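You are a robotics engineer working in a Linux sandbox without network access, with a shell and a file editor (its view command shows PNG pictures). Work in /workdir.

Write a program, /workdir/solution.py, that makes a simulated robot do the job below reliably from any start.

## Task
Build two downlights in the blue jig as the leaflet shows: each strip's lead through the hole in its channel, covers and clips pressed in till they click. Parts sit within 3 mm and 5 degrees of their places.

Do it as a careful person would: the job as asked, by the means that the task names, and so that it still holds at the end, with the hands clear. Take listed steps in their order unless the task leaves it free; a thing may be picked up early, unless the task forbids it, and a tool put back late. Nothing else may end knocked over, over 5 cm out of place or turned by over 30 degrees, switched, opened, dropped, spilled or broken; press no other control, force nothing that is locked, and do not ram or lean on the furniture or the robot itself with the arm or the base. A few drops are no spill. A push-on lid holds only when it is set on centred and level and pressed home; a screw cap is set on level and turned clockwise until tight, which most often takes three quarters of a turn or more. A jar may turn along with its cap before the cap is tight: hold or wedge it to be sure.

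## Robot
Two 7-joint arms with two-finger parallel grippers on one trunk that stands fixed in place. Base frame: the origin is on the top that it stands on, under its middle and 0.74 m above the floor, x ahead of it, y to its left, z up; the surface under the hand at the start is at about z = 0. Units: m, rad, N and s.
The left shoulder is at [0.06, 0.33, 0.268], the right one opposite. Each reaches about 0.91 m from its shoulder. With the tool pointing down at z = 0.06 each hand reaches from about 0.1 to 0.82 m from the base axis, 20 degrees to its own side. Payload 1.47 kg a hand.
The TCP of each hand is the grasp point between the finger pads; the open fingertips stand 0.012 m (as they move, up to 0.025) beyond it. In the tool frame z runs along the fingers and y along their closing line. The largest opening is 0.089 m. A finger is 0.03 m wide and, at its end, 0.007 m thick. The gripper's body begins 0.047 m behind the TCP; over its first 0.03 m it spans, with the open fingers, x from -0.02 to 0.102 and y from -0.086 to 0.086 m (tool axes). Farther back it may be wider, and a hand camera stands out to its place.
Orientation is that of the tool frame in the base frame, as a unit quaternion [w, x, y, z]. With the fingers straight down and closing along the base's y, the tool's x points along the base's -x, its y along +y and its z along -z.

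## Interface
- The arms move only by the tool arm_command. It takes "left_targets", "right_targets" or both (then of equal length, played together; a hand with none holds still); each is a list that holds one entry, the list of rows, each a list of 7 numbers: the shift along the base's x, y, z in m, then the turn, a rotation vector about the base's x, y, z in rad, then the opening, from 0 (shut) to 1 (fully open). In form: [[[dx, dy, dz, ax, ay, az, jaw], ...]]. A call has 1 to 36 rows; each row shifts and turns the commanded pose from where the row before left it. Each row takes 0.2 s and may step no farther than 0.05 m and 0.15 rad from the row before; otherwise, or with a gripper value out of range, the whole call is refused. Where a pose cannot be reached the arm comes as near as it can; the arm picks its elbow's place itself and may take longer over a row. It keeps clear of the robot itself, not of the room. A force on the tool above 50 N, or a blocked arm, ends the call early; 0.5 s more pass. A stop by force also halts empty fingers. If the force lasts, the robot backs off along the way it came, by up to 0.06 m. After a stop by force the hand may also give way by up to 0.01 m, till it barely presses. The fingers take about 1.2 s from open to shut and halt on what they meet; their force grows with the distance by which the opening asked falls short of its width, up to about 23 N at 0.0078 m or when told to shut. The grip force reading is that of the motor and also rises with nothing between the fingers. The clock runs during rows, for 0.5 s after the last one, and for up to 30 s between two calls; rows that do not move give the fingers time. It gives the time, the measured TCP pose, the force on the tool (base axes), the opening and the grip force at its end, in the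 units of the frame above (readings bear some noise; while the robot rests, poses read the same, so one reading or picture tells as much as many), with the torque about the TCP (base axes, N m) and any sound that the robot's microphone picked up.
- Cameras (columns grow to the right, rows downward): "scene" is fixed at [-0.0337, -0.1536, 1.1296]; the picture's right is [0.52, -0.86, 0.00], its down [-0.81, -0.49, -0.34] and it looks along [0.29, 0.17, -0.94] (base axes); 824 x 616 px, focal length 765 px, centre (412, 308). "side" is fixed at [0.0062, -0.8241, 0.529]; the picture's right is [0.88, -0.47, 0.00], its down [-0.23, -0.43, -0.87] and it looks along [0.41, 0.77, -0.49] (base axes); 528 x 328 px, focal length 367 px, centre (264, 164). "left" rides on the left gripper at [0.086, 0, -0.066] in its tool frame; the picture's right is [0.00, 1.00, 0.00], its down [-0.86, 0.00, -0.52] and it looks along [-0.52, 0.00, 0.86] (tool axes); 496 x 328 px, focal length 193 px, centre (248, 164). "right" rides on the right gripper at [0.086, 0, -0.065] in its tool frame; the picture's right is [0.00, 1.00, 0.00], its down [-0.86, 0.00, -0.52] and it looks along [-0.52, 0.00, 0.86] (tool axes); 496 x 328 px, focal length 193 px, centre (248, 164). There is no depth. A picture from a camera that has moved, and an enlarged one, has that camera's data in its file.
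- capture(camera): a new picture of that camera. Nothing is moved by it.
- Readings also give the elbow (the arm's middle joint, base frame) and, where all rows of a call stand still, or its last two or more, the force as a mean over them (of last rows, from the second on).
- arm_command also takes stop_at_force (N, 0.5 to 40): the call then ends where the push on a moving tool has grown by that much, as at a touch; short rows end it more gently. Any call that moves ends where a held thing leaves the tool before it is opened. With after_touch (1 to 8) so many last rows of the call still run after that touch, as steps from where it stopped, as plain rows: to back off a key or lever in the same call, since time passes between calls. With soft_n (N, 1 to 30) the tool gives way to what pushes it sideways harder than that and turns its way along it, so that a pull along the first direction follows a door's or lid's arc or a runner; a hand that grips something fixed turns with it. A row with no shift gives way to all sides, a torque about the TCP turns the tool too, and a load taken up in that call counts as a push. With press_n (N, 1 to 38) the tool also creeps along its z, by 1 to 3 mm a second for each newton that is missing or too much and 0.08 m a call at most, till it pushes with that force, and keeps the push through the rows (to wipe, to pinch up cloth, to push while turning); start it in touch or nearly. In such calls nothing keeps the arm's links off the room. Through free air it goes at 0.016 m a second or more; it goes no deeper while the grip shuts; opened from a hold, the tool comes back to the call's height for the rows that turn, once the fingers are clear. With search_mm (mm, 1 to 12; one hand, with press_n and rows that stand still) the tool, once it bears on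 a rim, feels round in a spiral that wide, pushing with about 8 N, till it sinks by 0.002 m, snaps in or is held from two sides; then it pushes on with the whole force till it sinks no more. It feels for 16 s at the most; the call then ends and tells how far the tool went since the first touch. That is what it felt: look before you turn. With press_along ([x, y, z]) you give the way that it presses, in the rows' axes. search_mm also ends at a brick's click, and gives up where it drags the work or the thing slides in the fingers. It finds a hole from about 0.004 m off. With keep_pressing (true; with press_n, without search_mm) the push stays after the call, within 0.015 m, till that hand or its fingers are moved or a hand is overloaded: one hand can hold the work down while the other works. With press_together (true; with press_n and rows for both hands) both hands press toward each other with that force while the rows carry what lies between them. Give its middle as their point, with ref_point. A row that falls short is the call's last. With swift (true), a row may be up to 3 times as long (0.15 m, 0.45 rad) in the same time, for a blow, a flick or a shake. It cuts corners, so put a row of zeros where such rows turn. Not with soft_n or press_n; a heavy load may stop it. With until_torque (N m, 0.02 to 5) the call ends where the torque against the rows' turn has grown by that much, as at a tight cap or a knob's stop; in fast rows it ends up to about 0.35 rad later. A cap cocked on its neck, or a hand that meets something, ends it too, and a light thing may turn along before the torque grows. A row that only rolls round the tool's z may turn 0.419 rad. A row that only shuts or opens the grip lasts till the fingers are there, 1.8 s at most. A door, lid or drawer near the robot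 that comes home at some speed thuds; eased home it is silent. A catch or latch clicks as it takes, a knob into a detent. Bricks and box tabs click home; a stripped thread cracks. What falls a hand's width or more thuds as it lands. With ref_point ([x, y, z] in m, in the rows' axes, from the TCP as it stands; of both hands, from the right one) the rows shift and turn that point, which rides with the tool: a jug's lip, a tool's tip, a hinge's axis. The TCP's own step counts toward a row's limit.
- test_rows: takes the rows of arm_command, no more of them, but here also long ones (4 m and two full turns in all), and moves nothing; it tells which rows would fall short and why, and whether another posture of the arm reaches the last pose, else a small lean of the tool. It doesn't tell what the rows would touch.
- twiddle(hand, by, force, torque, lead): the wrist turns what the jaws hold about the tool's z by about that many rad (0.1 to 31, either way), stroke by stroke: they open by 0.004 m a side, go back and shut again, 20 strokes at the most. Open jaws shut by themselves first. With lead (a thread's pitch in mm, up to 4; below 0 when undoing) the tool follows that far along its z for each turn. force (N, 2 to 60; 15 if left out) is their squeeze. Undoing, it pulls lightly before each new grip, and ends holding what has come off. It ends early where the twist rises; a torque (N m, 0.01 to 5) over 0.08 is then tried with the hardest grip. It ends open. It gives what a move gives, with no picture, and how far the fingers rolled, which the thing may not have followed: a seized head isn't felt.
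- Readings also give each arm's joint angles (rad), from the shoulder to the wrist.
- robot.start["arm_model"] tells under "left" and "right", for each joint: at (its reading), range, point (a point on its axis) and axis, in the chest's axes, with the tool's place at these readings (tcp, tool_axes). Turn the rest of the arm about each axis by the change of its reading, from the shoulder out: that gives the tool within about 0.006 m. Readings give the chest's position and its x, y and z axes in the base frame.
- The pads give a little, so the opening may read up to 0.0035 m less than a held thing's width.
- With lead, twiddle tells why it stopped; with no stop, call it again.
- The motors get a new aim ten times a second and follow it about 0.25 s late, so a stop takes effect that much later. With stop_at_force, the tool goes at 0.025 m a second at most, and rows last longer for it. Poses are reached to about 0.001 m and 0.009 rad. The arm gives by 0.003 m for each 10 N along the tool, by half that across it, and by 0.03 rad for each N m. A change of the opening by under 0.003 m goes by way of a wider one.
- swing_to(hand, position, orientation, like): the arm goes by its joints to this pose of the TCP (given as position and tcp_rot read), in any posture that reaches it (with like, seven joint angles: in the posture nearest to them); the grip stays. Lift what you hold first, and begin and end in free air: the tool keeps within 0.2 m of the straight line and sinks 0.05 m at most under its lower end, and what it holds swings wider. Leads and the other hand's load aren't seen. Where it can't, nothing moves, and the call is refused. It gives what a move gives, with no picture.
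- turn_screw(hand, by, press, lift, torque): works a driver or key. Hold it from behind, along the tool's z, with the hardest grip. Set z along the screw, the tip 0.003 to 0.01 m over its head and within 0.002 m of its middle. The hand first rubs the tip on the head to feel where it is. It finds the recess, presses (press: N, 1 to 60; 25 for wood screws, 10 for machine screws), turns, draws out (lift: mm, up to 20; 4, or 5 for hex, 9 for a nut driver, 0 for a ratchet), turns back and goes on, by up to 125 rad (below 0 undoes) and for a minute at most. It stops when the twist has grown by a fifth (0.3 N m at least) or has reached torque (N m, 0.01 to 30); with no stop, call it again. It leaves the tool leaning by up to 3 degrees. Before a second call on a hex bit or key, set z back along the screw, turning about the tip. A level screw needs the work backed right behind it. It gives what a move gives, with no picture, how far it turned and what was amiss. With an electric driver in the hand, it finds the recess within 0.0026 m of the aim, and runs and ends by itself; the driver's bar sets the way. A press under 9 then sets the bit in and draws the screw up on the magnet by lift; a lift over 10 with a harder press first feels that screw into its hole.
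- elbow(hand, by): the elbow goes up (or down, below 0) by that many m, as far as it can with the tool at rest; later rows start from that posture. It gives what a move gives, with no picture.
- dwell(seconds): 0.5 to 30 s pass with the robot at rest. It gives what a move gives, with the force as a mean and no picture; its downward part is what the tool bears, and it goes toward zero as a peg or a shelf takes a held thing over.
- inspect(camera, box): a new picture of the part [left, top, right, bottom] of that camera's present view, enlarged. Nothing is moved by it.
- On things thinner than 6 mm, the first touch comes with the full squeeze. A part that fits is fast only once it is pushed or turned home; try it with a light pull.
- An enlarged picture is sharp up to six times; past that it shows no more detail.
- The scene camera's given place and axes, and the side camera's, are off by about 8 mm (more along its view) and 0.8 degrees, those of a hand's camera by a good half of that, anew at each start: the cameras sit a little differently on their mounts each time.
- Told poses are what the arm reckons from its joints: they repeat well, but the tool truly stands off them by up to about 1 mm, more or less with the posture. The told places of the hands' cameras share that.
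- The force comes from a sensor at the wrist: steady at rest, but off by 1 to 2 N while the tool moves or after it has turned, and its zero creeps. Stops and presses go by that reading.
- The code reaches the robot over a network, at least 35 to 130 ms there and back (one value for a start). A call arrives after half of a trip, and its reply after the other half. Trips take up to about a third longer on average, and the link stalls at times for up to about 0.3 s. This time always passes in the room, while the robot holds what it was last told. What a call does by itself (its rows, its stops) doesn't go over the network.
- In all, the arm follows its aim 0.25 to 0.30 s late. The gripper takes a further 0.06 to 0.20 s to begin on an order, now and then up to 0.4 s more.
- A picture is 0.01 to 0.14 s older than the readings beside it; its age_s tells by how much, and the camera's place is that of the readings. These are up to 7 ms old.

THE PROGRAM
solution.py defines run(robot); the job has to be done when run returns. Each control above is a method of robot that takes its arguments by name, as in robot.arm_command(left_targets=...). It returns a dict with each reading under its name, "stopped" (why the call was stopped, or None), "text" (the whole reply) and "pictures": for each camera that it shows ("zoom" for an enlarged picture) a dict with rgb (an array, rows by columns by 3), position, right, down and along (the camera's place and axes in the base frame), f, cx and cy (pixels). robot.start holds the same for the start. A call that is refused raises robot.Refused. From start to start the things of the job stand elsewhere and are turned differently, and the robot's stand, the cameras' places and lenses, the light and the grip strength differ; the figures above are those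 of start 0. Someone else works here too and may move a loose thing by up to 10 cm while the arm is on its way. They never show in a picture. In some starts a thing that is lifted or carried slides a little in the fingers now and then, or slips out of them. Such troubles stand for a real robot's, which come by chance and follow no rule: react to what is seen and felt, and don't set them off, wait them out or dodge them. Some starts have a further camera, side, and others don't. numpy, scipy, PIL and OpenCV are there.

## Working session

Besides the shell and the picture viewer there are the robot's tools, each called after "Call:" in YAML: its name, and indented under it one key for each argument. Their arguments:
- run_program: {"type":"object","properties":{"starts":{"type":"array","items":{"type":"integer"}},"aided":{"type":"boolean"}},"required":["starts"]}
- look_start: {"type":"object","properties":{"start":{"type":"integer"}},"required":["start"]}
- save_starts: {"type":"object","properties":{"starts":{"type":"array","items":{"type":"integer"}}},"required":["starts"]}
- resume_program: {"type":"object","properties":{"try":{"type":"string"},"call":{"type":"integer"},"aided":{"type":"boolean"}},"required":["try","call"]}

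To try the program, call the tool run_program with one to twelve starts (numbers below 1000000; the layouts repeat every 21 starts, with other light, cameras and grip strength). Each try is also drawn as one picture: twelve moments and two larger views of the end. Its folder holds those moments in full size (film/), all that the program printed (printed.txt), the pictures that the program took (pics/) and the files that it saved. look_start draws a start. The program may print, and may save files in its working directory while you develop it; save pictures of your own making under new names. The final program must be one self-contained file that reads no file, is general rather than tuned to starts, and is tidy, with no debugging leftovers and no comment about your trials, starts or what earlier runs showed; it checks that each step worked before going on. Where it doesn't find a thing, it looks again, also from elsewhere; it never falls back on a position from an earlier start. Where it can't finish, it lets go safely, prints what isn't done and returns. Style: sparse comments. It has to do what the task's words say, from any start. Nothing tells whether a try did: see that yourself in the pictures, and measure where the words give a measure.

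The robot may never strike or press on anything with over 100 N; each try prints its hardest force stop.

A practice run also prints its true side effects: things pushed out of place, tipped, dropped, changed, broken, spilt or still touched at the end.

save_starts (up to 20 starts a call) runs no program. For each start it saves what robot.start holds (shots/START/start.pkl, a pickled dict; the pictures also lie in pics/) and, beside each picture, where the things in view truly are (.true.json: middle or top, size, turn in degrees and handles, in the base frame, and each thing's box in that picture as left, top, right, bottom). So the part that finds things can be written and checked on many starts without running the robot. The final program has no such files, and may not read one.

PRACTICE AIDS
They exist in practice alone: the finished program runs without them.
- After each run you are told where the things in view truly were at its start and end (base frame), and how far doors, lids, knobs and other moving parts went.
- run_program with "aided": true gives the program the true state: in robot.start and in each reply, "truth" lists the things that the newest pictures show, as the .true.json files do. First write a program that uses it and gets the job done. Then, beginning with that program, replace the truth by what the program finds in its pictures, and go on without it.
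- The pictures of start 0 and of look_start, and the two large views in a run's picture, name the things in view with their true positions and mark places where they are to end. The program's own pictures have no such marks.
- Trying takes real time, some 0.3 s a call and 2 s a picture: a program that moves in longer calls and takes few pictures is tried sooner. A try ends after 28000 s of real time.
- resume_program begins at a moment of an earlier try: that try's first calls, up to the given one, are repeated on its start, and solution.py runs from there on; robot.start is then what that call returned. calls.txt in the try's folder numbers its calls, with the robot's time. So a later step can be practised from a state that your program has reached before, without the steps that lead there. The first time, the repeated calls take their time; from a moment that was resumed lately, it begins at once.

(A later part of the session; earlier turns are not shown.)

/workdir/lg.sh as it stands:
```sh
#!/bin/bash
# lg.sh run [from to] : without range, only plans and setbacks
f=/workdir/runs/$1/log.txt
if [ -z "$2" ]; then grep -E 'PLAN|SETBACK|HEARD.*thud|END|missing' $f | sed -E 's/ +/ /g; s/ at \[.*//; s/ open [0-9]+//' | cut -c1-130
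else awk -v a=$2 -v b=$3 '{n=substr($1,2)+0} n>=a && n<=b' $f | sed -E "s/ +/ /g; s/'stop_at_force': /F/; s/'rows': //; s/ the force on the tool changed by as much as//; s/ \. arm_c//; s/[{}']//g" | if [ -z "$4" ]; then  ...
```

```bash
cd /workdir && grep -n -E "hardest press|blocked" runs/028_start166/log.txt | cut -c1-400; ./lg.sh 028_start166 | head -60; tail -15 runs/028_start166/printed.txt | cut -c1-300
```

```text
583:[776 1084s]   . swing l  [237.9  93.9 137.7] F [0.1 0.1 0.5] w 20.0 STOP ft hand the arm was blocked; the commanded pose is n q=0.58,-0.55,0.21,2.83,0.48,0.84,-1.46
584:[776 1084s] HEARD ['the left forearm leant on something, up to 61 N', 'hardest press of base, trunk or arm so far: 57 N'] None
585:[776 1084s] SETBACK stopped (left hand): the arm was blocked; the commanded pose is now the measured one
586:[777 1086s] HEARD ['hardest press of base, trunk or arm so far: 57 N'] None
588:[778 1093s] HEARD ['hardest press of base, trunk or arm so far: 57 N'] None
589:[779 1094s] HEARD ['hardest press of base, trunk or arm so far: 57 N'] None
591:[780 1101s] HEARD ['hardest press of base, trunk or arm so far: 57 N'] None
593:[781 1102s] HEARD ['hardest press of base, trunk or arm so far: 57 N'] None
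595:[782 1105s] HEARD ['hardest press of base, trunk or arm so far: 57 N'] None
597:[783 1106s] HEARD ['hardest press of base, trunk or arm so far: 57 N'] None
599:[784 1108s] HEARD ['hardest press of base, trunk or arm so far: 57 N'] None
600:[785 1109s] HEARD ['hardest press of base, trunk or arm so far: 57 N'] None
602:[786 1110s] HEARD ['hardest press of base, trunk or arm so far: 57 N'] None
604:[795 1115s] HEARD ['hardest press of base, trunk or arm so far: 57 N'] None
605:[796 1116s] HEARD ['hardest press of base, trunk or arm so far: 57 N'] None
607:[797 1118s] HEARD ['hardest press of base, trunk or arm so far: 57 N'] None
609:[798 1121s] HEARD ['hardest press of base, trunk or arm so far: 57 N'] None
610:[799 1122s] HEARD ['hardest press of base, trunk or arm so far: 57 N'] None
612:[800 1124s] HEARD ['hardest press of base, trunk or arm so far: 57 N'] None
614:[809 1127s] HEARD ['hardest press of base, trunk or arm so far: 57 N'] None
616:[810 1129s] HEARD ['hardest press of base, trunk or arm so far: 57 N'] None
617:[811 1130s] HEARD ['hardest press of base, trunk or arm so far: 57 N'] None
619:[812 1132s] HEARD ['hardest press of base, trunk or arm so far: 57 N'] None
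620:[813 1133s] HEARD ['hardest press of base, trunk or arm so far: 57 N'] None
624:[821 1148s] HEARD ['hardest press of base, trunk or arm so far: 57 N'] None
626:[822 1152s] HEARD ['hardest press of base, trunk or arm so far: 57 N'] None
627:[823 1153s] HEARD ['hardest press of base, trunk or arm so far: 57 N'] None
630:[825 1158s] HEARD ['hardest press of base, trunk or arm so far: 57 N'] None
633:[827 1161s] HEARD ['hardest press of base, trunk or arm so far: 57 N'] None
635:[828 1162s] HEARD ['hardest press of base, trunk or arm so far: 57 N'] None
637:[829 1164s] HEARD ['hardest press of base, trunk or arm so far: 57 N'] None
639:[830 1166s] HEARD ['hardest press of base, trunk or arm so far: 57 N'] None
642:[832 1167s] HEARD ['hardest press of base, trunk or arm so far: 57 N'] None
643:[833 1168s] HEARD ['hardest press of base, trunk or arm so far: 57 N'] None
646:[835 1174s] HEARD ['hardest press of base, trunk or arm so far: 57 N'] None
649:[837 1174s] HEARD ['hardest press of base, trunk or arm so far: 57 N'] None
651:[838 1177s] HEARD ['hardest press of base, trunk or arm so far: 57 N'] None
654:[839 1178s] HEARD ['hardest press of base, trunk or arm so far: 57 N'] None
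656:[840 1180s] HEARD ['hardest press of base, trunk or arm so far: 57 N'] None
658:[841 1182s] HEARD ['hardest press of base, trunk or arm so far: 57 N'] None
662:[843 1186s] HEARD ['hardest press of base, trunk or arm so far: 57 N'] None
663:[844 1187s] HEARD ['hardest press of base, trunk or arm so far: 57 N'] None
666:[846 1192s] HEARD ['hardest press of base, trunk or arm so far: 57 N'] None
669:[848 1194s] HEARD ['hardest press of base, trunk or arm so far: 57 N'] None
671:[849 1196s] HEARD ['hardest press of base, trunk or arm so far: 57 N'] None
673:[850 1197s] HEARD ['hardest press of base, trunk or arm so far: 57 N'] None
675:[851 1199s] HEARD ['hardest press of base, trunk or arm so far: 57 N'] None
678:[853 1204s] HEARD ['hardest press of base, trunk or arm so far: 57 N'] None
679:[854 1205s] HEARD ['hardest press of base, trunk or arm so far: 57 N'] None
683:[857 1209s] HEARD ['hardest press of base, trunk or arm so far: 57 N'] None
687:[860 1210s] HEARD ['hardest press of base, trunk or arm so far: 57 N'] None
689:[861 1215s] HEARD ['heard: snap', 'hardest press of base, trunk or arm so far: 57 N'] snap
692:[862 1216s] HEARD ['hardest press of base, trunk or arm so far: 57 N'] None
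694:[863 1218s] HEARD ['hardest press of base, trunk or arm so far: 57 N'] None
696:[864 1219s] HEARD ['hardest press of base, trunk or arm so far: 57 N'] None
700:[866 1231s] HEARD ['hardest press of base, trunk or arm so far: 57 N'] None
702:[867 1232s] HEARD ['hardest press of base, trunk or arm so far: 57 N'] None
703:[868 1234s] HEARD ['hardest press of base, trunk or arm so far: 57 N'] None
705:[869 1236s] HEARD ['hardest press of base, trunk or arm so far: 57 N'] None
707:[870 1239s] HEARD ['hardest press of base, trunk or arm so far: 57 N'] None
708:[871 1240s] HEARD ['hardest press of base, trunk or arm so far: 57 N'] None
711:[873 1245s] HEARD ['hardest press of base, trunk or arm so far: 57 N'] None
714:[875 1247s] HEARD ['hardest press of base, trunk or arm so far: 57 N'] None
716:[876 1249s] HEARD ['hardest press of base, trunk or arm so far: 57 N'] None
718:[877 1250s] HEARD ['hardest press of base, trunk or arm so far: 57 N'] None
720:[878 1252s] HEARD ['hardest press of base, trunk or arm so far: 57 N'] None
723:[880 1254s] HEARD ['hardest press of base, trunk or arm so far: 57 N'] None
724:[881 1255s] HEARD ['hardest press of base, trunk or arm so far: 57 N'] None
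727:[883 1260s] HEARD ['hardest press of base, trunk or arm so far: 57 N'] None
730:[885 1261s] HEARD ['hardest press of base, trunk or arm so far: 57 N'] None
732:[886 1264s] HEARD ['hardest press of base, trunk or arm so far: 57 N'] None
735:[887 1265s] HEARD ['hardest press of base, trunk or arm so far: 57 N'] None
737:[888 1267s] HEARD ['hardest press of base, trunk or arm so far: 57 N'] None
739:[889 1269s] HEARD ['hardest press of base, trunk or arm so far: 57 N'] None
743:[891 1272s] HEARD ['hardest press of base, trunk or arm so far: 57 N'] None
744:[892 1273s] HEARD ['hardest press of base, trunk or arm so far: 57 N'] None
747:[894 1278s] HEARD ['hardest press of base, trunk or arm so far: 57 N'] None
750:[896 1281s] HEARD ['hardest press of base, trunk or arm so far: 57 N'] None
752:[897 1282s] HEARD ['hardest press of base, trunk or arm so far: 57 N'] None
754:[898 1283s] HEARD ['hardest press of base, trunk or arm so far: 57 N'] None
756:[899 1285s] HEARD ['hardest press of base, trunk or arm so far: 57 N'] None
759:[901 1286s] HEARD ['hardest press of base, trunk or arm so far: 57 N'] None
761:[902 1291s] HEARD ['hardest press of base, trunk or arm so far: 57 N'] None
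762:[903 1292s] HEARD ['hardest press of base, trunk or arm so far: 57 N'] None
766:[906 1296s] HEARD ['hardest press of base, trunk or arm so far: 57 N'] None
770:[909 1297s] HEARD ['hardest press of base, trunk or arm so far: 57 N'] None
772:[910 1301s] HEARD ['heard: snap', 'hardest press of base, trunk or arm so far: 57 N'] snap
775:[911 1303s] HEARD ['hardest press of base, trunk or arm so far: 57 N'] None
777:[912 1304s] HEARD ['hardest press of base, trunk or arm so far: 57 N'] None
779:[913 1306s] HEARD ['hardest press of base, trunk or arm so far: 57 N'] None
783:[915 1339s] HEARD ['hardest press of base, trunk or arm so far: 57 N'] None
784:[916 1340s] HEARD ['hardest press of base, trunk or arm so far: 57 N'] None
787:[918 1345s] HEARD ['hardest press of base, trunk or arm so far: 57 N'] None
790:[920 1347s] HEARD ['hardest press of base, trunk or arm so far: 57 N'] None
792:[921 1348s] HEARD ['hardest press of base, trunk or arm so far: 57 N'] None
794:[922 1350s] HEARD ['hardest press of base, trunk or arm so far: 57 N'] None
796:[923 1352s] HEARD ['hardest press of base, trunk or arm so far: 57 N'] None
799:[925 1355s] HEARD ['hardest press of base, trunk or arm so far: 57 N'] None
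800:[926 1356s] HEARD ['hardest press of base, trunk or arm so far: 57 N'] None
802:[927 1358s] HEARD ['hardest press of base, trunk or arm so far: 57 N'] None
804:[928 1360s] HEARD ['hardest press of base, trunk or arm so far: 57 N'] None
805:[929 1362s] HEARD ['hardest press of base, trunk or arm so far: 57 N'] None
808:[931 1364s] HEARD ['hardest press of base, trunk or arm so far: 57 N'] None
811:[933 1367s] HEARD ['hardest press of base, trunk or arm so far: 57 N'] None
813:[934 1368s] HEARD ['hardest press of base, trunk or arm so far: 57 N'] None
815:[935 1370s] HEARD ['hardest press of base, trunk or arm so far: 57 N'] None
817:[936 1372s] HEARD ['hardest press of base, trunk or arm so far: 57 N'] None
819:[937 1375s] HEARD ['hardest press of base, trunk or arm so far: 57 N'] None
820:[938 1376s] HEARD ['hardest press of base, trunk or arm so far: 57 N'] None
823:[940 1379s] HEARD ['hardest press of base, trunk or arm so far: 57 N'] None
824:[941 1380s] HEARD ['hardest press of base, trunk or arm so far: 57 N'] None
828:[944 1384s] HEARD ['hardest press of base, trunk or arm so far: 57 N'] None
832:[947 1385s] HEARD ['hardest press of base, trunk or arm so far: 57 N'] None
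834:[948 1389s] HEARD ['heard: snap', 'hardest press of base, trunk or arm so far: 57 N'] snap
837:[949 1390s] HEARD ['hardest press of base, trunk or arm so far: 57 N'] None
839:[950 1392s] HEARD ['hardest press of base, trunk or arm so far: 57 N'] None
841:[951 1393s] HEARD ['hardest press of base, trunk or arm so far: 57 N'] None
844:[953 1396s] HEARD ['hardest press of base, trunk or arm so far: 57 N'] None
846:[954 1398s] HEARD ['hardest press of base, trunk or arm so far: 57 N'] None
847:[955 1399s] HEARD ['hardest press of base, trunk or arm so far: 57 N'] None
[128 122s] bench [ -40. -736.] [732. 476.] [array([-1.5, -3.5, -2.6]), array([-2.5, 2.1, -6.2])] missing []
[128 122s] PLAN strip [306.1 -55.2 49.6] yaw 18.5 tilt 0.0 right cost 0.1 width 15 tooltilt 0
[156 195s] PLAN clip [ 336. -260.1 14.5] yaw 15.5 tilt 90.0 right cost 1.0 width 20 tooltilt 0
[178 238s] PLAN clip [ 432.4 -130.7 4.5] yaw 113.1 tilt 90.0 left cost 7.0 width 35 tooltilt 25
[195 280s] SETBACK the clip has turned in the fingers
[257 354s] PLAN housing [233.7 279.5 0. ] yaw 61.0 tilt 0.0 right cost 0.0 width 20 tooltilt 0
[283 397s] PLAN housing [291.7 76.5 0. ] yaw 3.4 tilt 0.0 right cost 0.1 width 20 tooltilt 0
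[288 407s] SETBACK the housing is not where it was seen
[412 518s] PLAN housing [294.1 150.9 0. ] yaw 22.6 tilt 0.0 right cost 0.1 width 20 tooltilt 0
[437 585s] PLAN strip [499.9 143.4 53.5] yaw -1.6 tilt 0.7 left cost 0.0 width 15 tooltilt 1
[465 624s] PLAN strip [498.1 96.9 53.2] yaw 178.5 tilt 0.7 left cost 0.0 width 15 tooltilt 1
[488 656s] PLAN strip [501.8 240.7 53.5] yaw 178.5 tilt 6.0 left cost 0.2 width 15 tooltilt 6
[511 686s] PLAN strip [508.8 277.1 39.6] yaw 2.9 tilt 0.0 left cost 0.2 width 15 tooltilt 0
[534 718s] PLAN reflector [ 312.3 -507.5 21.5] yaw 91.4 tilt 0.0 right cost 0.1 width 31 tooltilt 0
[561 756s] PLAN reflector [ 129.1 -561.1 21.5] yaw 122.9 tilt 0.0 right cost 0.2 width 31 tooltilt 0
[584 788s] PLAN reflector [ 227.2 -387.3 21.5] yaw 168.2 tilt 0.0 right cost 1.5 width 31 tooltilt 12
[607 819s] PLAN reflector [ 255. -319.7 21.5] yaw 173.2 tilt 0.0 right cost 1.8 width 31 tooltilt 0
[631 852s] PLAN cover [ 441.4 -315. 14. ] yaw 179.1 tilt 0.0 right cost 0.0 width 37 tooltilt 0
[655 884s] PLAN cover [ 492.9 -623.7 14. ] yaw 162.0 tilt 0.0 right cost 0.0 width 37 tooltilt 0
[679 917s] PLAN cover [ 417. -539.3 14. ] yaw 4.6 tilt 0.0 right cost 0.1 width 37 tooltilt 0
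[702 949s] PLAN cover [ 451.4 -416.1 14. ] yaw 54.9 tilt 0.0 right cost 0.1 width 37 tooltilt 0
[726 983s] PLAN clip [ 361.3 -396.9 4.5] yaw 46.2 tilt 90.0 right cost 0.3 width 20 tooltilt 48
[753 1029s] PLAN clip [192.1 -79.4 4.5] yaw -168.1 tilt 90.0 left cost 0.9 width 20 tooltilt 48
[776 1084s] SETBACK stopped (left hand): the arm was blocked; the commanded pose is now the measured one
[820 1133s] PLAN clip [239.8 83.6 4.5] yaw 115.0 tilt 90.0 left cost 0.3 width 20 tooltilt 48
[842 1182s] PLAN clip [239.9 83.9 4.5] yaw -133.7 tilt 90.0 left cost 0.6 width 20 tooltilt 62
[865 1219s] PLAN clip [469.8 11.9 4.5] yaw -58.2 tilt 90.0 right cost 1.3 width 20 tooltilt 48
[890 1269s] PLAN clip [220.3 83.9 4.5] yaw -1.1 tilt 90.0 right cost 0.4 width 20 tooltilt 62
[914 1306s] PLAN clip [350.8 219.4 4.5] yaw 91.0 tilt 90.0 right cost 2.1 width 20 tooltilt 0
[955 1399s] END real 2304 cpu 226
Trying again: the clip has turned in the fingers.
Trying again: the housing is not where it was seen.
Trying again: stopped (left hand): the arm was blocked; the commanded pose is now the measured one.
Both downlights are built.
```

```bash
cd /workdir && ./lg.sh 028_start166 748 780 q | grep -v HEARD; cat dev/walls.py; cat src/e_arm.py
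```

```text
[748 1020s] r F8, 1 [-0.3 1. 0.6] jaw 0.0 [222.8 -63.1 84.9] w 20.0 
[749 1024s] r F3.5, 22 [ -0.2 -0.4 -21.5] jaw 0.0 [222.6 -64. 68.3] w 20.0 STOP row 18 
[749 1024s] touch [-0. -0.5 -0.1] True
[750 1025s] r 1 [0. 0. 0.] jaw 34.0 [222.6 -63.6 68.4] w 34.4 
[751 1027s] r F8, 5 [ 0. 0.1 20. ] jaw 34.0 [222.6 -63.4 89.5] w 34.4 
[752 1029s] r 6 [ 0.1 -1.1 64.9] jaw 34.0 [222.4 -65.2 153.9] w 34.4 q=1.31,-0.52,0.13,2.87,-0.90,0.89,-1.10
[753 1029s] placed #145 clip bel 0.95 sup 0.86 d=[-0.1 -0.7 0. ] r=[-0. -0. -0.5] [248.3 -64.7 56.6] yaw -0.6 tilt 0.1
[753 1029s] PLAN clip [192.1 -79.4 4.5] yaw -168.1 tilt 90.0 left cost 0.9 width 20 open 34 tooltilt 48 at [25.5 0. 11.9]
[754 1044s] . swing r [ 222. -135. 204.6] w 34.4 q=1.38,-1.05,0.09,3.02,-0.71,1.15,-1.42
[755 1046s] . swing r [222. -64.6 204.8] w 34.4 q=1.31,-0.65,0.15,2.82,-0.77,1.01,-1.27
[756 1049s] . swing r [ 270.5 -541.5 359.9] F [ 0.5 -0.4 -1.3] w 34.4 q=-0.76,-0.60,-0.02,2.20,-0.01,1.54,0.01
[758 1052s] . swing l [400.5 241.8 437.3] w 28.8 q=0.15,-0.42,0.23,1.88,-0.22,1.63,0.35
[759 1054s] . swing l [340.9 9.5 314.6] w 28.8 q=0.65,-0.20,0.20,2.00,-0.00,1.32,0.58
[760 1058s] . swing l [180.4 -12.9 275.3] w 28.8 q=1.53,-0.21,0.16,2.27,-0.72,1.50,2.18
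[761 1059s] . swing l [180.8 -82.3 144.3] w 28.8 q=1.57,0.21,0.09,2.16,-0.83,1.28,2.41
[763 1061s] l 1 [0. 0. 0.] jaw 34.0 [180.9 -82.8 144.7] w 34.0 
[764 1061s] take #146 clip bel 1.00 sup 1.00 d=[ 0.3 0.7 -0. ] r=[ 0. -0. -0.1] [192.4 -78.7 4.5] yaw -170.1 tilt 90.0
[765 1067s] l F8, 22 [ 0. 0.7 -95. ] jaw 34.0 [181.2 -82.6 48.4] w 34.0 q=1.56,0.43,0.08,2.17,-0.92,1.14,2.58
[766 1067s] take #147 clip bel 1.00 sup 1.00 d=[ 0.2 0.2 -0. ] r=[ 0. -0. 0.] [192.6 -78.5 4.5] yaw -160.1 tilt 90.0
[767 1069s] l F3.5, 7 [ -0.1 0.8 -18.4] jaw 34.0 [181.1 -82.5 31. ] w 33.6 
[768 1070s] l 1 [0. 0. 0.] jaw 0.0 [180.9 -81.7 30.8] w 20.0 
[769 1072s] l F10, 4 [ 0.2 -0.1 19.2] jaw 0.0 [180.8 -82.1 50.3] w 20.0 
[770 1074s] l 7 [-0.2 -0.7 94.7] jaw 0.0 [181.3 -82.2 144.3] w 20.0 q=1.54,0.21,0.12,2.16,-0.83,1.29,2.41
[771 1074s] load #148 clip bel 0.99 sup 0.96 tool d=[-0.1 -0.1 0. ] r=[ 0. 0. -0.] 
[772 1075s] . swing l [182.2 -12.1 275.3] w 20.0 q=1.53,-0.21,0.16,2.27,-0.72,1.50,2.18
[773 1076s] . swing l [251.6 -82. 274.5] w 20.0 q=1.43,0.01,0.09,2.05,-0.82,1.41,2.09
[773 1076s] REFUSED swing_to it found no way there; nothing moved to q=0.37,-0.13,-0.02,2.57,0.79,1.26,-2.47
[773 1076s] REFUSED swing_to it found no way there; nothing moved to q=0.90,-0.06,0.04,2.31,-0.02,1.33,-0.19
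[774 1079s] . swing l [269. 19.7 197.7] w 20.0 q=1.29,-0.03,-0.07,2.18,-0.42,1.37,0.96
[775 1081s] . swing l [248.9 79.2 153.8] w 20.0 q=0.94,-0.06,-0.00,2.31,-0.02,1.33,-0.18
[776 1084s] . swing l [237.9 93.9 137.7] w 20.0 STOP ft hand the arm was blocked; the commanded pose is n q=0.58,-0.55,0.21,2.83,0.48,0.84,-1.46
[776 1084s] SETBACK stopped (left hand): the arm was blocked; the commanded pose is now the measured one
[778 1093s] . swing l [252.7 84.4 146. ] w 20.0 q=0.56,0.15,0.02,2.20,0.42,1.54,-2.74
[780 1101s] l F3.5, 29 [ -0.4 -0.1 -115. ] jaw 0.0 [251.8 83.9 31.1] w 20.0 STOP row 29 q=0.55,0.41,0.05,2.24,0.44,1.26,-2.84
"""walls.py GLOB..: least gap of the left arm's links to the true left wall and of any links to the far wall, over logged postures"""
exec(open('/workdir/dev/lib.py').read())
import re
ch={h[0]:Chain(START(0),h) for h in HANDS}; out=[]
for r in sorted(x for g in sys.argv[1:] for x in glob.glob(f'/workdir/runs/{g}_*')):
    T_=open(r+'/log.txt').read(); m=re.search(r' jig \[(.*?)\]',T_)
    if not m: continue
    jx,jy,_=np.array(m[1].split(),float)*MM; last={}; best=[]
    for l in T_.splitlines():
        m=re.search(r'(?:arm_c|swing) (\w) .*q=(\S+)',l)
        if not m or 'REFUSED' in l: continue
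        q=np.array(m[2].split(','),float); a=last.get(m[1],q); last[m[1]]=q
        if m[1]=='l':
            g=[(lambda T,c,r:jy+.635-c[:,1]-r)(*ch['l'].body(a+s*(q-a))) for s in (.33,.67,1)]
            best.append((round(np.min(g)/MM),int(np.argmin(np.min(g,0))),int(np.argmin(np.min(g,1))),l.split(']')[0],m[2]))
    b=min(best); out.append((b[0],r[-12:],round(jy,2),*b[1:]))
for o in sorted(out)[:24]: print(*o)


# ---------------------------------------------------------------- moving an arm

class Setback(Exception):
    """A step failed; a new look and a new attempt may mend it."""


class Space:
    """The room that one arm has, with its hand and load, among solids and the other arm's links."""

    def __init__(self, chain, hand, solid, balls):
        self.chain, self.hand, self.solid, self.balls = chain, hand, solid, balls
        self.margin = 0.022
        self.apart_from_foot = np.linalg.norm(solid.centre[:, :2] - chain.shoulder[:2], axis=1) > 0.01
        self.foot_axis = np.array([(*chain.shoulder[:2], z) for z in np.arange(0, 0.13, 0.01)])

    def slack(self, q, travelling=True):
        """By how much a posture is clearer than it must be, in several respects."""
        T, centres, radii = self.chain.body(q)
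        hand = self.hand.at(T)
        links, own = self.solid.distances(centres) - radii, hand.distances(centres[:14]) - radii[:14]
        links[:, 4:12] -= 0.05 * max(-0.6 - q[1], 0)  # an elbow that leans back strays from its planned place
        between = np.linalg.norm(centres[12:, None] - centres[:3], axis=2) - radii[12:, None] - radii[:3]
        across = np.linalg.norm(centres[:, None] - self.balls[0], axis=2) - radii[:, None] - self.balls[1]
        # The robot keeps room for wide open fingers beside the arm's own foot.
        spread_fingers = finger_boxes(FULL_OPENING).at(T).distances(self.foot_axis)
        gaps = [links[self.apart_from_foot, 3:].min() - 0.02, links[:, 9:].min() - 0.008, own.min() - 0.005,
                spread_fingers.min() - 0.059, between.min(), across.min() - 0.02,
                (hand.distances(self.balls[0]) - self.balls[1]).min() - 0.015]
        if travelling:
            gaps += [hand.gap(self.solid, 0.04) - self.margin, hand.lowest() - 0.075]
        return np.array(gaps)

    def follows(self, q, start, end):
        """The posture after a straight move of the tool, or None if the links cannot follow it."""
        for share in np.linspace(0, 1, 2 + int(norm((end - start)[:3, 3]) / 0.05))[1:]:
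            before, q = q, self.chain.solve(pose(start[:3, 3] + share * (end - start)[:3, 3], end[:3, :3]), q)
            if q is None or np.abs(q - before).max() > 0.6 or self.slack(q, False).min() < 0:
                return None
        return q

    def posture(self, hover, goal=None):
        """A clear posture at hover from which the tool can go straight to goal."""
        for q in self.chain.postures(hover):
            for start, end in [(hover, hover)] + ([] if goal is None else [(hover, goal), (goal, hover)]):
                q = None if q is None else self.follows(q, start, end)
            if q is not None:
                return q
        return None

    def swings(self, a, b):
        """Whether the joints can go straight from one posture to another; a tight end must be left steadily."""
        slack_a, slack_b = self.slack(a) - 0.003, self.slack(b) - 0.003
        length = np.abs(b - a) @ [0.45, 0.45, 0.3, 0.35, 0.2, 0.25, 0.1]
        shares = np.linspace(0, 1, 3 + int(length / 0.025))[1:-1]
        for share in np.concatenate([shares[i::4] for i in (2, 0, 1, 3)]):
            need = np.minimum(slack_a + 0.05 * share * length, slack_b + 0.05 * (1 - share) * length)
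            if (self.slack(a + share * (b - a)) < np.minimum(need, 0)).any():
                return False
        return True

    def detours(self, a, b, random):
        for height, aside, q in itertools.product((0.05, 0.13), (0 * EX, EX, EY, -EY, -EX), (a, b)):
            yield self.chain.solve(pose(height * EZ + 0.07 * aside) @ self.chain.forward(q)[0], q)
        for i in range(90):
            q = a + random.random() * (b - a)
            upright = np.array([q[0] + q[2], -0.2, 0, 1.9, 0, 1.4, q[6]])
            q = q + random.random() * (upright - q) + random.normal(0, 0.05 + 0.006 * i, 7)
            yield np.clip(q, self.chain.low, self.chain.high)

    def route(self, a, b, random, direct=True):
        """Postures that lead from a to b by straight swings."""
        if direct and self.swings(a, b):
            return [b]
        trees = [[a]], [[b]]
        for q in self.detours(a, b, random):
            if q is None or self.slack(q).min() < 0:
                continue
            joined = []
            for tree in trees:
                nearest = sorted(tree, key=lambda path: 2 * len(path) + np.abs(path[-1] - q).sum())[:4]
                path = next((path + [q] for path in nearest if self.swings(path[-1], q)), None)
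                if path:
                    tree.append(path)
                    joined.append(path)
            if len(joined) == 2:
                return joined[0][1:] + joined[1][-2::-1]
        return None


class Arm:
    """One arm with its gripper and camera; load is the held thing, in the tool's frame."""

    def __init__(self, cell, name):
        start = cell.robot.start
        self.cell, self.robot, self.name = cell, cell.robot, name
        self.chain = Chain(start, name)
        self.side = np.sign(self.chain.shoulder[1])
        self.correction = pose()
        self.lens = Picture(start["pictures"][name], self.correction, Boxes.of())
        self.mount = inv(self.pose) @ self.lens.told
        self.jaw, self.load, self.grasp, self.width = self.opening, None, None, 0.0
        self.rest, self.hover, self.strain = self.q, None, np.zeros(3)

    @property
    def pose(self):
        return pose(self.cell.state[self.name + "_position"], from_quaternion(self.cell.state[self.name + "_tcp_rot"]))

    @property
    def q(self):
        return np.array(self.cell.state[self.name + "_joint angles"])

    @property
    def opening(self):
        return max(self.cell.state[self.name + "_gripper_width"], 0)

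    @property
    def other(self):
        return next(arm for arm in self.cell.arms if arm is not self)

    def hand(self):
        return Boxes.join([hand_boxes(self.opening)] + ([self.load.boxes] if self.load else []))

    def space(self, hand, other_q=None, solid=None):
        T, *balls = self.other.chain.body(self.other.rest if other_q is None else other_q)
        return Space(self.chain, hand, Boxes.join([solid or self.cell.solid(), self.other.hand().at(T)]), balls)

    def call(self, control, **arguments):
        """Makes a call, listens for clicks and notices a lost load; returns why the call was stopped, if it was."""
        cell, start = self.cell, self.pose
        cell.state = control(**arguments)
        stopped = cell.state["stopped"] or ""
        cell.clicked |= any(sound in str(cell.state.get("heard")) for sound in ("snap", "click"))
        if self.load and ("held thing" in stopped or self.opening < max(self.width - 0.005, 0.4 * self.width)):
            back = (start - self.pose)[:3, 3]
            cell.to_check.append(self.pose[:3, 3] + back * 0.07 / max(norm(back), 0.07))
            lost, self.load = self.load, None
            raise Setback(f"the {lost.shape.name} slipped out of its grip")
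        return stopped

    def rows(self, rows, **options):
        rows = [[*map(float, row), min(self.jaw / FULL_OPENING, 1.0)] for row in rows]
        return self.call(self.robot.arm_command, **{self.name + "_targets": [rows]}, **options)

    def grip(self, opening):
        if opening != self.jaw:
            self.jaw = float(opening)
            self.rows(np.zeros((1, 6)))

    def glide(self, goal, step=0.02, still=2, **options):
        """A straight move with still rows at its end. The strain is how far the arm's aim stays beyond a touch."""
        start, self.strain = pose(self.strain) @ self.pose, np.zeros(3)
        way = np.concatenate([goal[:3, 3] - start[:3, 3], rotvec(goal[:3, :3] @ start[:3, :3].T)])
        count = min(1 + int(max(norm(way[:3]) / step, norm(way[3:]) / 0.1)), 36 - still)
        stopped = self.rows([way / count] * count + [np.zeros(6)] * still, **options)
        ahead = unit(way[:3] + 1e-9)
        short = (goal - self.pose)[:3, 3] @ ahead
        if not stopped and 0.002 < short < norm(way[:3]) / 2:
            self.strain = short * ahead
        return stopped

    def stride(self, q, goal=None, halvings=3):
        """A straight swing of the joints, in shorter parts if it is refused as a whole."""
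        T = self.chain.forward(q)[0] if goal is None else goal
        try:
            stopped = self.call(self.robot.swing_to, hand=self.name, position=T[:3, 3].tolist(),
                                orientation=to_quaternion(T[:3, :3]), like=q.tolist())
        except self.robot.Refused:
            if not halvings:
                raise
            self.stride((self.q + q) / 2, None, halvings - 1)
            self.stride(q, goal, halvings - 1)
        else:
            if stopped:
                raise Setback(stopped)

    def swing(self, q, goal=None):
        """Goes to a posture along a clear route; goal is the exact pose that the posture stands for."""
        self.hover, self.strain = None, np.zeros(3)
        space = self.space(self.hand(), self.other.q)
        for direct, space.margin in ((True, 0.022), (False, 0.015), (False, 0.008)):
            route = space.route(self.q, q, self.cell.random, direct)
            if route is None:
                continue
            try:
                for posture in [stage for a, b in zip([self.q] + route, route) for stage in self.chain.stages(a, b)]:
                    self.stride(posture, goal if posture is q else None)
                self.call(self.robot.dwell, seconds=0.5)
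                self.hover = self.pose
                return
            except self.robot.Refused:
                continue
        raise Setback(f"the {self.name} arm found no way")

    def park(self):
        if np.abs(self.q - self.rest).max() > 0.15:
            self.swing(self.rest)

    def shot(self, box):
        return self.robot.inspect(camera=self.name, box=[float(v) for v in box])["pictures"]["zoom"]

    def picture(self, shot):
        """The camera's place is reckoned from the tool's, so that the two always agree."""
        shot = dict(shot, position=apply(self.pose, self.mount[:3, 3]))
        return Picture(shot, self.correction, Boxes.join(hand_boxes(a.opening).at(a.pose) for a in self.cell.arms))

    def close_up(self, points, border=0.008):
        """A picture enlarged round some points."""
        self.lens.told = self.pose @ self.mount
        size = self.lens.size
        uv = np.clip(self.lens.project((points[:, None] + block(*[-border, border] * 3)).reshape(-1, 3)), 0, size)
        half = size / 2 * np.clip((np.ptp(uv, axis=0) / size).max(), 1 / 5, 1)
        middle = np.clip((uv.min(0) + uv.max(0)) / 2, half, size - half)
        return self.picture(self.shot([*(middle - half), *(middle + half)]))

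    def panorama(self):
        """The whole view at twice the resolution, joined from its four quarters, with close-ups of red patches."""
        w, h = self.lens.size / 2
        tiles = [[self.shot([u, v, u + w, v + h]) for u in (0, w)] for v in (0, h)]
        rgb = np.vstack([np.hstack([tile["rgb"] for tile in row]) for row in tiles])
        picture = self.picture(dict(tiles[0][0], rgb=rgb))
        for place, _ in red_patches(picture):
            if (len(picture.details) < 4 and self.cell.inside(place) and norm(place - picture.eye) < 0.48
                    and not any(detail.frames(detail.project(place), 70) for detail in picture.details)):
                picture.details.append(self.close_up(place[None]))
        return picture
```

```bash
cd /workdir && cat src/f_cell.py
```

```text
# ---------------------------------------------------------------- the work cell and what is known of it

def aimed(eye, target, heading):
    """A camera at eye that looks at target, with the top of its picture toward heading."""
    level = rot(EZ * heading) @ np.array([-EY, -EX, -EZ]).T
    return pose(eye, aligning(-EZ, unit(target - eye)) @ level)


class Cell:
    """The robot, the bench and the things on it. Walls stand at the bench's left and far edges."""

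    def __init__(self, robot):
        self.robot, self.state = robot, robot.start
        self.random = np.random.default_rng(0)
        self.arms = [Arm(self, name) for name in HANDS]
        feet = [ARM_FOOT.at(pose(arm.chain.shoulder * [1, 1, 0])) for arm in self.arms]
        self.stand = Thing(Shape("stand", Boxes.join([STAND, *feet])), pose())
        links = np.vstack([arm.chain.body(arm.q)[1][:, :2] for arm in self.arms])
        self.low, self.high = links.min(0) - 0.06, links.max(0) + 0.06
        self.things, self.fitted, self.unseen, self.jig = [self.stand], [], [], None
        self.tried, self.to_check, self.clicked = [], [], False

    def solid(self, *without):
        x, y = self.high / MM + 10
        room = Boxes.of((-2000, 2000, -2000, 2000, -500, 0), (x, x + 500, -2000, 2000, 0, 2000),
                        (-2000, 2000, y, y + 500, 0, 2000), *self.unseen)
        return Boxes.join([room.at(pose(EZ * -1e-4)), self.others(*without)])

    def others(self, *without):
        return solids(thing for thing in self.things if thing not in without)

    def loose(self, shape=None):
        return [t for t in self.things if t.shape in PARTS and t not in self.fitted and shape in (None, t.shape)]

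    def housings(self):
        return [thing for thing in self.fitted if thing.shape is HOUSING]

    def missing(self):
        return [shape for shape in PARTS if lacks(self.things, shape)]

    def unsure(self):
        return [thing for thing in self.loose() if thing.look is not thing.shape and thing.belief < 0.8]

    def shunned(self, arm, T):
        """An added cost for a grasp or a target like one that has been tried before."""
        return sum(1.5 + (arm is by) for by, before in self.tried
                   if norm((T - before)[:3, 3]) < 0.012 and apart(T, before)[1] < 10 * DEG)

    def inside(self, point):
        return (point[:2] > self.low).all() and (point[:2] < self.high).all()

    def widen(self, picture, doubt):
        for corner in mat_corners(picture):
            self.low, self.high = np.minimum(self.low, corner + doubt), np.maximum(self.high, corner - doubt)

    def choose_rests(self):
        for arm in self.arms:
            space = arm.space(hand_boxes(FULL_OPENING))
            postures = [np.array([arm.side * bearing * DEG * arm.chain.axes[0, 2], -0.6, 0, 2.2, 0, 1.54, 0])
                        for bearing in (45, 35, 25, 15, 5)]
            arm.rest = max(postures, key=lambda q: min(*space.slack(q), 0.004))

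    def go_to_view(self, arms, cameras):
        """Brings one of the arms' cameras to the first of some poses that it can take, and returns that arm."""
        hand = hand_boxes(FULL_OPENING)
        spaces = {arm: arm.space(hand) for arm in arms}
        failures = 0
        for camera, arm in itertools.product(cameras, arms):
            T = camera @ inv(arm.mount)
            q = spaces[arm].posture(T) if hand.at(T).gap(spaces[arm].solid, 0.03) > 0.025 else None
            if q is None or q[3] > 2.85:
                continue
            try:
                arm.other.park()
                arm.swing(q, T)
                arm.grip(FULL_OPENING)
                return arm
            except Setback:
                failures += 1
                if failures == 2:
                    break
        return None

    def overview(self, x, y, height=0.38, aside=(0, 0)):
        """A wide picture of a place from above, or from as near to that as an arm can come; in a list."""
        target = np.array([x, y, 0])
        arms = sorted(self.arms, key=lambda arm: abs(norm(target - arm.chain.shoulder * [1, 1, 0]) - 0.3))
        bearing = math.atan2(y - arms[0].chain.shoulder[1], x - arms[0].chain.shoulder[0])
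        shifts = [np.zeros(3)] + [rot(EZ * (bearing + a * DEG)) @ EX * far
                                  for far in (0.06, 0.12, 0.2) for a in (0, 50, -50, 100, -100, 180)]
        cameras = [aimed(target + [*aside, height] + shift, target, heading)
                   for shift in shifts for heading in (bearing / 2, bearing + 1.2, bearing - 1.2)]
        arm = self.go_to_view(arms, cameras)
        return [arm.panorama()] if arm else []

    def tour(self, aside=(0, 0)):
        """Pictures of the whole bench."""
        pictures = []
        for far, left in ((0, 2), (0, 3), (0, 4), (1, 4), (1, 3), (1, 2), (1, 1), (1, 0), (0, 0), (0, 1)):
            y = np.linspace(self.low[1] + 0.17, self.high[1] - 0.17, 5)[left]
            for picture in self.overview(self.high[0] - 0.26 if far else 0.2, y, aside=aside):
                self.widen(picture, 0.012)
                self.choose_rests()
                pictures.append(picture)
        return pictures

    def calibrate(self, arm):
        """Finds how a hand's camera sits on its mount, by looking at the jig from several sides."""
        pictures, fits = [], []
        for bearing, lean, distance, aside, ahead in (
                (60, 31, 0.24, 0, 0), (0, 10, 0.26, 0.13, 0), (0, 10, 0.26, -0.13, 0), (-60, 31, 0.36, 0, 0.08),
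                (-125, 31, 0.22, 0, 0.03), (-150, 20, 0.33, 0, 0.04), (-90, 25, 0.27, 0, 0.03), (25, 25, 0.3, 0, 0.03),
                (-40, 20, 0.25, 0, 0.02)):
            frame = flat(*self.jig.position, bearing * DEG * arm.side)
            target = apply(frame, [ahead, aside * arm.side, 0.03])
            away = frame[:3, :3] @ rot(EY * lean * DEG) @ EZ
            cameras = [aimed(target + away * (distance + more), target, yaw_of(frame)) for more in (0, 0.04)]
            if len(pictures) < 6 and self.go_to_view([arm], cameras):
                pictures.append(arm.close_up(apply(self.jig.T, ring(-70, 70, -115, 115, 36) * MM)))
        for reach, shifts in ((0.012, (0, -0.016, 0.016)), (0.006, (0,)), (0.002, (0,))):
            guesses = [pose(shift) @ self.jig.T for shift in itertools.product(shifts, repeat=3)]
            fits = [(picture, fit) for picture in pictures for fit in itertools.islice(filter(
                lambda fit: fit.support > 0.7, (fit_pose(JIG, T, [picture], reach=reach) for T in guesses)), 1)]
            if fits:
                arm.correction[:], self.jig.T = solve_mount(*zip(*fits))
        if len(fits) < 3:
            raise Setback(f"the {arm.name} camera could not be calibrated on the jig")

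    def explore(self):
        """Learns the bench, the jig, the cameras' mounts and all things. Till then the hands keep high."""
        for shot in self.robot.start["pictures"].values():
            if shot["along"][2] < -0.7:
                self.widen(Picture(shot, pose(), Boxes.of()), 0.03)
        far, low_things = self.high[0] / MM, (-200, 2000, -2000, 2000, 0, 80)
        self.unseen = [low_things, (far - 130, 2000, -2000, 2000, 0, 260), (far - 200, 2000, -2000, 2000, 0, 170)]
        self.choose_rests()
        pictures = self.tour()
        jig, match = max((spot_jig(picture) for picture in pictures), key=lambda spot: spot[1], default=(None, 0))
        if match < 0.4:
            raise Setback("the jig was not found")
        self.jig = Thing(JIG, jig)
        self.things = [self.stand, self.jig] + find_furniture(pictures, self.low, self.high)
        if any(thing.shape is LEAFLET for thing in self.things):
            self.unseen = [low_things]
        for arm in self.arms[::-1]:
            self.calibrate(arm)
        self.low = self.high = self.jig.position[:2]
        for picture in pictures:
            self.widen(picture, 0.012)
        self.things = [self.stand, self.jig] + find_furniture(pictures, self.low, self.high)
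        self.unseen.remove(low_things)
        self.update(pictures, [])
        self.look_closer()

    def update(self, pictures, suspects):
        """Forgets the suspect things whose places the pictures show, and finds whatever is then lacking."""
        def times_shown(thing):
            screen = self.others(thing).grown(-0.003)
            return sum(picture.shows(thing.boxes.corners(), screen).mean() for picture in pictures)

        stale = [thing for thing in suspects if times_shown(thing) > 1.2]
        for new, old in itertools.product(find_furniture(pictures, self.low, self.high, self.things), self.things):
            moved = apart(new.T, old.T)[0]
            if new.shape is old.shape in (RACK, HOLDER) and moved < 0.15 and new.belief > (
                    0.5 if moved > 0.008 else old.belief):
                old.T, old.belief = new.T, new.belief
        self.things = [thing for thing in self.things if thing not in stale]
        DEBUG("update", self, pictures, stale)
        self.things += find_sunk(pictures, self.things, self.housings())
        plain, doubtful = find_parts(pictures, self.things, self.inside, stale)
        self.things += plain
        hints = stale + doubtful + [Thing(STRIP, housing.T @ twin @ seat_of(STRIP) @ turn(EX, roll))
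                                    for housing in self.housings() for twin in TWINS for roll in (0, math.pi)]
        while strays := find_strays(pictures, self.things, self.inside, hints):
            self.things += strays
        self.things += find_clips(pictures, self.things, self.inside)

    def look_round(self, point, count=3, aside=0.09, height=0.3):
        """Finds the loose parts near a point anew."""
        bearings = (self.random.random() + np.arange(count)) * 2 * math.pi / count
        pictures = [picture for a in bearings
                    for picture in self.overview(*point[:2], height, (aside * math.cos(a), aside * math.sin(a)))]
        self.update(pictures, [thing for thing in self.loose() if norm((thing.position - point)[:2]) < 0.2])

    def look_closer(self):
        for thing in self.unsure():
            self.look_round(thing.position)

    def look_everywhere(self):
        """Tours the bench, looks closer at unsure finds, and under the housings' rims if a part is still missing."""
        self.update(self.tour(self.random.uniform(-0.06, 0.06, 2)), self.loose())
        self.look_closer()
        if self.missing():
            self.look_round(self.jig.position, 8, 0.18, 0.26)
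```

```bash
cd /workdir && grep -E "^ *77[3-8][^0-9]" runs/028_start166/calls.txt | cut -c1-600; ls runs/028_start166/film runs/028_start166/d | head -60 | tr '\n' ' '; cat dev/lib.py; sed -n '/^class Chain/,/^def /p' src/b_shapes.py src/a_math.py | head -120
```

```text
773 1076.5 s swing_to
774 1078.8 s swing_to
775 1080.9 s swing_to
776 1084.1 s swing_to
777 1085.7 s dwell
778 1093.3 s swing_to
runs/028_start166/d: 1.pkl 10.pkl 100.pkl 101.pkl 102.pkl 103.pkl 104.pkl 105.pkl 106.pkl 107.pkl 108.pkl 109.pkl 11.pkl 110.pkl 111.pkl 112.pkl 113.pkl 114.pkl 115.pkl 116.pkl 117.pkl 118.pkl 119.pkl 12.pkl 120.pkl 121.pkl 122.pkl 123.pkl 124.pkl 125.pkl 126.pkl 127.pkl 128.pkl 129.pkl 13.pkl 130.pkl 131.pkl 132.pkl 133.pkl 134.pkl 135.pkl 136.pkl 137.pkl 138.pkl 139.pkl 14.pkl 140.pkl 141.pkl 142.pkl 143.pkl 144.pkl 145.pkl 146.pkl 147.pkl 148.pkl 149.pkl 15.pkl 150.pkl 151.pkl import glob,pickle,sys,time
sys.path.insert(0,'/workdir')
for _f in sorted(glob.glob('/workdir/src/*.py')): exec(compile(open(_f).read(),_f,'exec'))
from mont import mont
from truth import truth
np.set_printoptions(precision=4,suppress=True,linewidth=170,legacy="1.25")
def START(i): return pickle.load(open(f'/workdir/shots/{i}/start.pkl','rb'))
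def DATA(s): return pickle.load(open(f'/workdir/runs/005_start{s}/data.pkl','rb'))
S5=[21,23,25,26,27,28,30,32,33,36,37,38]
def screen(d): return Boxes.join([palm_boxes(.089),finger_boxes(.089)]).at(d['tool'])
def stitched(s):
    CAL=pickle.load(open('/workdir/dev/cal5.pkl','rb'))[s]; D=[d for d in DATA(s) if d['tag']=='survey']; out=[]
    for i in range(0,len(D),4):
        t=[d['shot'] for d in D[i:i+4]]
        sh=dict(t[0],rgb=np.vstack([np.hstack([t[0]['rgb'],t[1]['rgb']]),np.hstack([t[2]['rgb'],t[3]['rgb']])]))
        p=Picture(sh,CAL[D[i]['hand']],screen(D[i])); p.d=D[i]; out.append(p)
    return out,CAL['jigleft']
def DEBUG(*a): pass
def draw(p,things,box=False):
    im=np.clip(p.rgb,0,255).astype('u1')[...,::-1].copy()
    for t in things:
        if box or not t.shape.outlines:
            for c in t.boxes.corners().reshape(-1,8,3):
                if (p.local(c)[:,2]>0.01).all():
                    u=(p.project(c)*16).astype(int)
                    for i in range(8):
                        for k in (1,2,4):
                            if not i&k: cv2.line(im,tuple(u[i].tolist()),tuple(u[i|k].tolist()),(0,255,255),1,cv2.LINE_AA,4)
        else:
            for u in p.project(outline_points(t.shape,t.T,p,p.screen)[0]): cv2.circle(im,(int(u[0]*16),int(u[1]*16)),10,(255,0,255),-1,cv2.LINE_AA,4)
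    return im
def centre(t): c=t.shape.corners; return apply(t.T,(c.min(0)+c.max(0))/2)
def alltruth(s):
    T={}
    for d in DATA(s):
        for t in d['truth'] or []: T[(t['name'],tuple(np.round(t['centre'],2)))]=t
    return list(T.values())
def crop(p,pts,things=(),w=480,border=15,box=False):
    q=p.around(np.array(pts),border); lo=(p.middle-q.middle).round().astype(int); k=w/max(q.size)
    q.rgb=cv2.resize(p.rgb[lo[1]:lo[1]+q.size[1],lo[0]:lo[0]+q.size[0]],None,fx=k,fy=k,interpolation=cv2.INTER_CUBIC); q.f=p.f*k; q.middle=(q.middle+.5)*k-.5; q.size=np.array(q.rgb.shape[1::-1])
    return draw(q,things,box)
_p=open('/workdir/dev/prelude.py').read(); exec(_p[_p.index('_SH ='):_p.index('_CELL = ')])
def LD(run,n,robot=None): return _load(f'/workdir/runs/{run}/d/{n}.pkl',robot)
def shown(run,n,w=480,border=25,guess=False):
    d=LD(run,n); t=Thing(d['shape'],d['guess' if guess else 'T']); im=crop(d['picture'],t.boxes.corners(),[t],w,border)
    cv2.putText(im,f"{run[-8:]} #{n} {d['tag']}",(3,14),0,.5,(0,255,255),1); return im
def sheet(ims,out,cols=3):
    H=max(i.shape[0] for i in ims); W_=max(i.shape[1] for i in ims); rows=-(-len(ims)//cols); S=np.zeros((rows*H,cols*W_,3),'u1')
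    for k,i in enumerate(ims): S[k//cols*H:k//cols*H+i.shape[0],k%cols*W_:k%cols*W_+i.shape[1]]=i
    cv2.imwrite(out,S)
def warp(p,point,span=.06,n=600):
    """picture re-centred and re-scaled about a world point (same camera axes)"""
    q=copy.copy(p); z=p.local(point)[2]; q.f=n*z/span; k=q.f/p.f; u=p.project(point)
    q.rgb=cv2.warpAffine(p.rgb,np.array([[k,0,n/2-k*u[0]],[0,k,n/2-k*u[1]]]),(n,n),flags=cv2.INTER_CUBIC); q.middle=k*(p.middle-u)+n/2; q.size=np.array([n,n]); return q

def surveys():
    import os
    for s in S5: yield f'005_start{s}',stitched(s)[0],*pickle.load(open('/workdir/dev/worlds.pkl','rb'))[s][:2]
    for f in sorted(glob.glob('/workdir/runs/*/d/1.pkl')):
        run=f.split('/')[-3]
        try: d=LD(run,1)
        except Exception: continue
        if len(d.get('pictures',()))>=8: yield run,d['pictures'],d['low'],d['high']
def _set(s,d):
    if 'T' in d: d['correction']=inv(d['told'])@d.pop('T')
    d.setdefault('details',[]); s.__dict__.update(d)
Picture.__setstate__=_set
class Logged: pass
def _sett(s,d): d.setdefault('look',d['shape']); s.__dict__.update(d)
Thing.__setstate__=_sett
def CK(run,n):
    r=Logged(); f,r.start=LD(run,f'ck{n}',r); return f
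def vs(v): return v and f"{v.arm.name} cost {v.cost:.1f} width {v.grasp.width/MM:.0f} open {v.opening/MM:.0f} tooltilt {180-tilt_of(v.goal)/DEG:.0f} at {v.grasp.tool[:3,3]/MM} q {v.q.round(2)}"
def ps(T): return f"{(T[:3,3]/MM).round(1)} yaw {yaw_of(T)/DEG:.1f} tilt {tilt_of(T)/DEG:.1f}"
class Chain:
    """Kinematics of one arm."""

    def __init__(self, start, hand):
        model = start["arm_model"][hand]
        chest = pose(start["chest position"], rot(rotvec(np.array(start["chest axes"]).T)))
        self.at = np.array(model["at"])
        margin = np.array([0.15, 0.1, 0.15, 0.06, 0.15, 0.12, 0.2])
        self.low, self.high = np.array(model["range"]).T + [margin, -margin]
        self.low[5], self.high[5] = 0.12, 2.4  # the wrist neither flips nor folds
        points = apply(chest, model["point"])
        self.axes = np.array([unit(chest[:3, :3] @ a) for a in model["axis"]])
        self.lines = np.array([[[*point, 1], [*axis, 0]] for point, axis in zip(points, self.axes)]).transpose(0, 2, 1)
        self.twists = np.zeros((7, 4, 4))
        for twist, point, axis in zip(self.twists, points, self.axes):
            twist[:3] = cross(axis, np.array([EX, EY, EZ, -point])).T
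        u, _, v = np.linalg.svd(np.array(model["tool_axes"]).T)
        self.tool = chest @ pose(model["tcp"], u @ v)
        self.shoulder = points[0]

    def forward(self, q):
        """The tool's pose, and a point on each joint's axis and its direction."""
        change = (q - self.at)[:, None, None]
        links = np.eye(4) + np.sin(change) * self.twists + (1 - np.cos(change)) * (self.twists @ self.twists)
        for span in (1, 2, 4):
            links[span:] = links[:-span] @ links[span:]
        lines = links[:, :3] @ self.lines
        return links[6] @ self.tool, lines[..., 0], lines[..., 1]

    def solve(self, goal, q, swivel=None):
        """Joint angles for a tool pose, from q on; swivel is the wished roll of the upper arm."""
        q = np.clip(q, self.low, self.high)
        last = math.inf
        for i in range(30):
            T, points, axes = self.forward(q)
            error = np.concatenate([goal[:3, 3] - T[:3, 3], 0.3 * rotvec(goal[:3, :3] @ T[:3, :3].T)])
            pull = np.zeros(7)
            if swivel is not None and i < 5:
                pull[2] = swivel - q[2]
            elif norm(error) < 5e-4:
                return q
            elif i > 7 and norm(error) > 0.93 * last:
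                break
            last = norm(error)
            J = np.vstack([cross(axes, T[:3, 3] - points).T, 0.3 * axes.T])
            for _ in range(2):
                step = pull + J.T @ np.linalg.solve(J @ J.T + 2e-4 * np.eye(6), error - J @ pull)
                stuck = ((q <= self.low) & (step < 0)) | ((q >= self.high) & (step > 0))
                if not stuck.any():
                    break
                J[:, stuck] = 0
            q = np.clip(q + step * min(1, 0.6 / (np.abs(step).max() + 1e-9)), self.low, self.high)
        return None

    def postures(self, goal):
        """Postures that reach a tool pose, the plain elbow-up one first."""
        wrist = goal[:3, 3] - 0.247 * goal[:3, 2] - self.shoulder
        if norm(wrist) > 0.715:
            return
        bearing = math.atan2(wrist[1], wrist[0]) * self.axes[0, 2]
        for swivel, roll in ((0, 0), (0, 1.3), (0, -1.3), (0.7, 0), (-0.7, 0), (1.4, 0), (-1.4, 0),
                             (0, 2.7), (0, -2.7)):
            q = np.array([bearing - swivel, -0.3, swivel, 2.3, roll, 1.1, 0])
            T, _, axes = self.forward(q)
            M = T[:3, :3].T @ goal[:3, :3]
            q[6] = math.atan2(M[1, 0] - M[0, 1], M[0, 0] + M[1, 1]) * (axes[6] @ T[:3, 2])
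            q = self.solve(goal, q, swivel)
            if q is not None and q[3] > 0.65:
                yield q

    def stages(self, a, b):
        """Splits a swing into parts in which the tool keeps near a straight line."""
        shares = np.linspace(0, 1, 7)[:, None]
        path = np.array([self.forward(q)[0][:3, 3] for q in a + shares * (b - a)])
        stray = np.linalg.norm(path - path[0] - shares * (path[-1] - path[0]), axis=1).max()
        if stray < 0.14 and path[:, 2].min() > path[[0, -1], 2].min() - 0.03:
            return [b]
        return self.stages(a, (a + b) / 2) + self.stages((a + b) / 2, b)

    def body(self, q):
        """The tool's pose, and spheres (centres, radii) round the links from the shoulder out."""
        T, p, a = self.forward(q)
        upper, fore = p[2] - p[1], a[4] * np.sign(a[4] @ (p[3] - p[4]))
        shoulder, elbow, wrist = a[[1, 3, 5]] * [[1], [-1], [-1]] * self.axes[0, 2]
        spheres = [(p[1], 0.064), (p[1] + 0.09 * shoulder, 0.064), (p[1] + 0.09 * shoulder + 0.3 * upper, 0.058),
                   (p[1] + 0.5 * upper + 0.03 * shoulder, 0.064), (p[1] + 0.75 * upper, 0.056),
                   (p[1] + 0.95 * upper - 0.02 * elbow, 0.052), (p[3] - 0.02 * elbow, 0.062),
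                   (p[3] + 0.03 * elbow, 0.052), (p[3] + 0.08 * elbow, 0.058),
                   (p[4] + 0.29 * fore + 0.07 * elbow, 0.058),
                   (p[4] + 0.27 * fore, 0.058), (p[4] + 0.22 * fore, 0.052), (p[4] + 0.17 * fore, 0.052),
                   (p[4] + 0.11 * fore + 0.04 * wrist, 0.046), (p[4] + 0.05 * fore + 0.06 * wrist, 0.038),
                   (p[4] + 0.04 * wrist, 0.046), (p[4] - 0.005 * wrist, 0.05)]
        spheres += [(T[:3, 3] - back * T[:3, 2], 0.046) for back in (0.26, 0.215, 0.17)]
        return T, np.array([s[0] for s in spheres]), np.array([s[1] for s in spheres])
"""Builds two twin-channel downlights in the jig: housings, strips, reflectors, covers, clips."""
import contextlib
import copy
import functools
import itertools
import math

import cv2
import numpy as np

cv2.setNumThreads(1)

MM = 0.001
DEG = math.pi / 180
HANDS = ("left", "right")
EX, EY, EZ = np.eye(3)


# ---------------------------------------------------------------- poses

def norm(v):
```

View /workdir/runs/028_start166/film.png

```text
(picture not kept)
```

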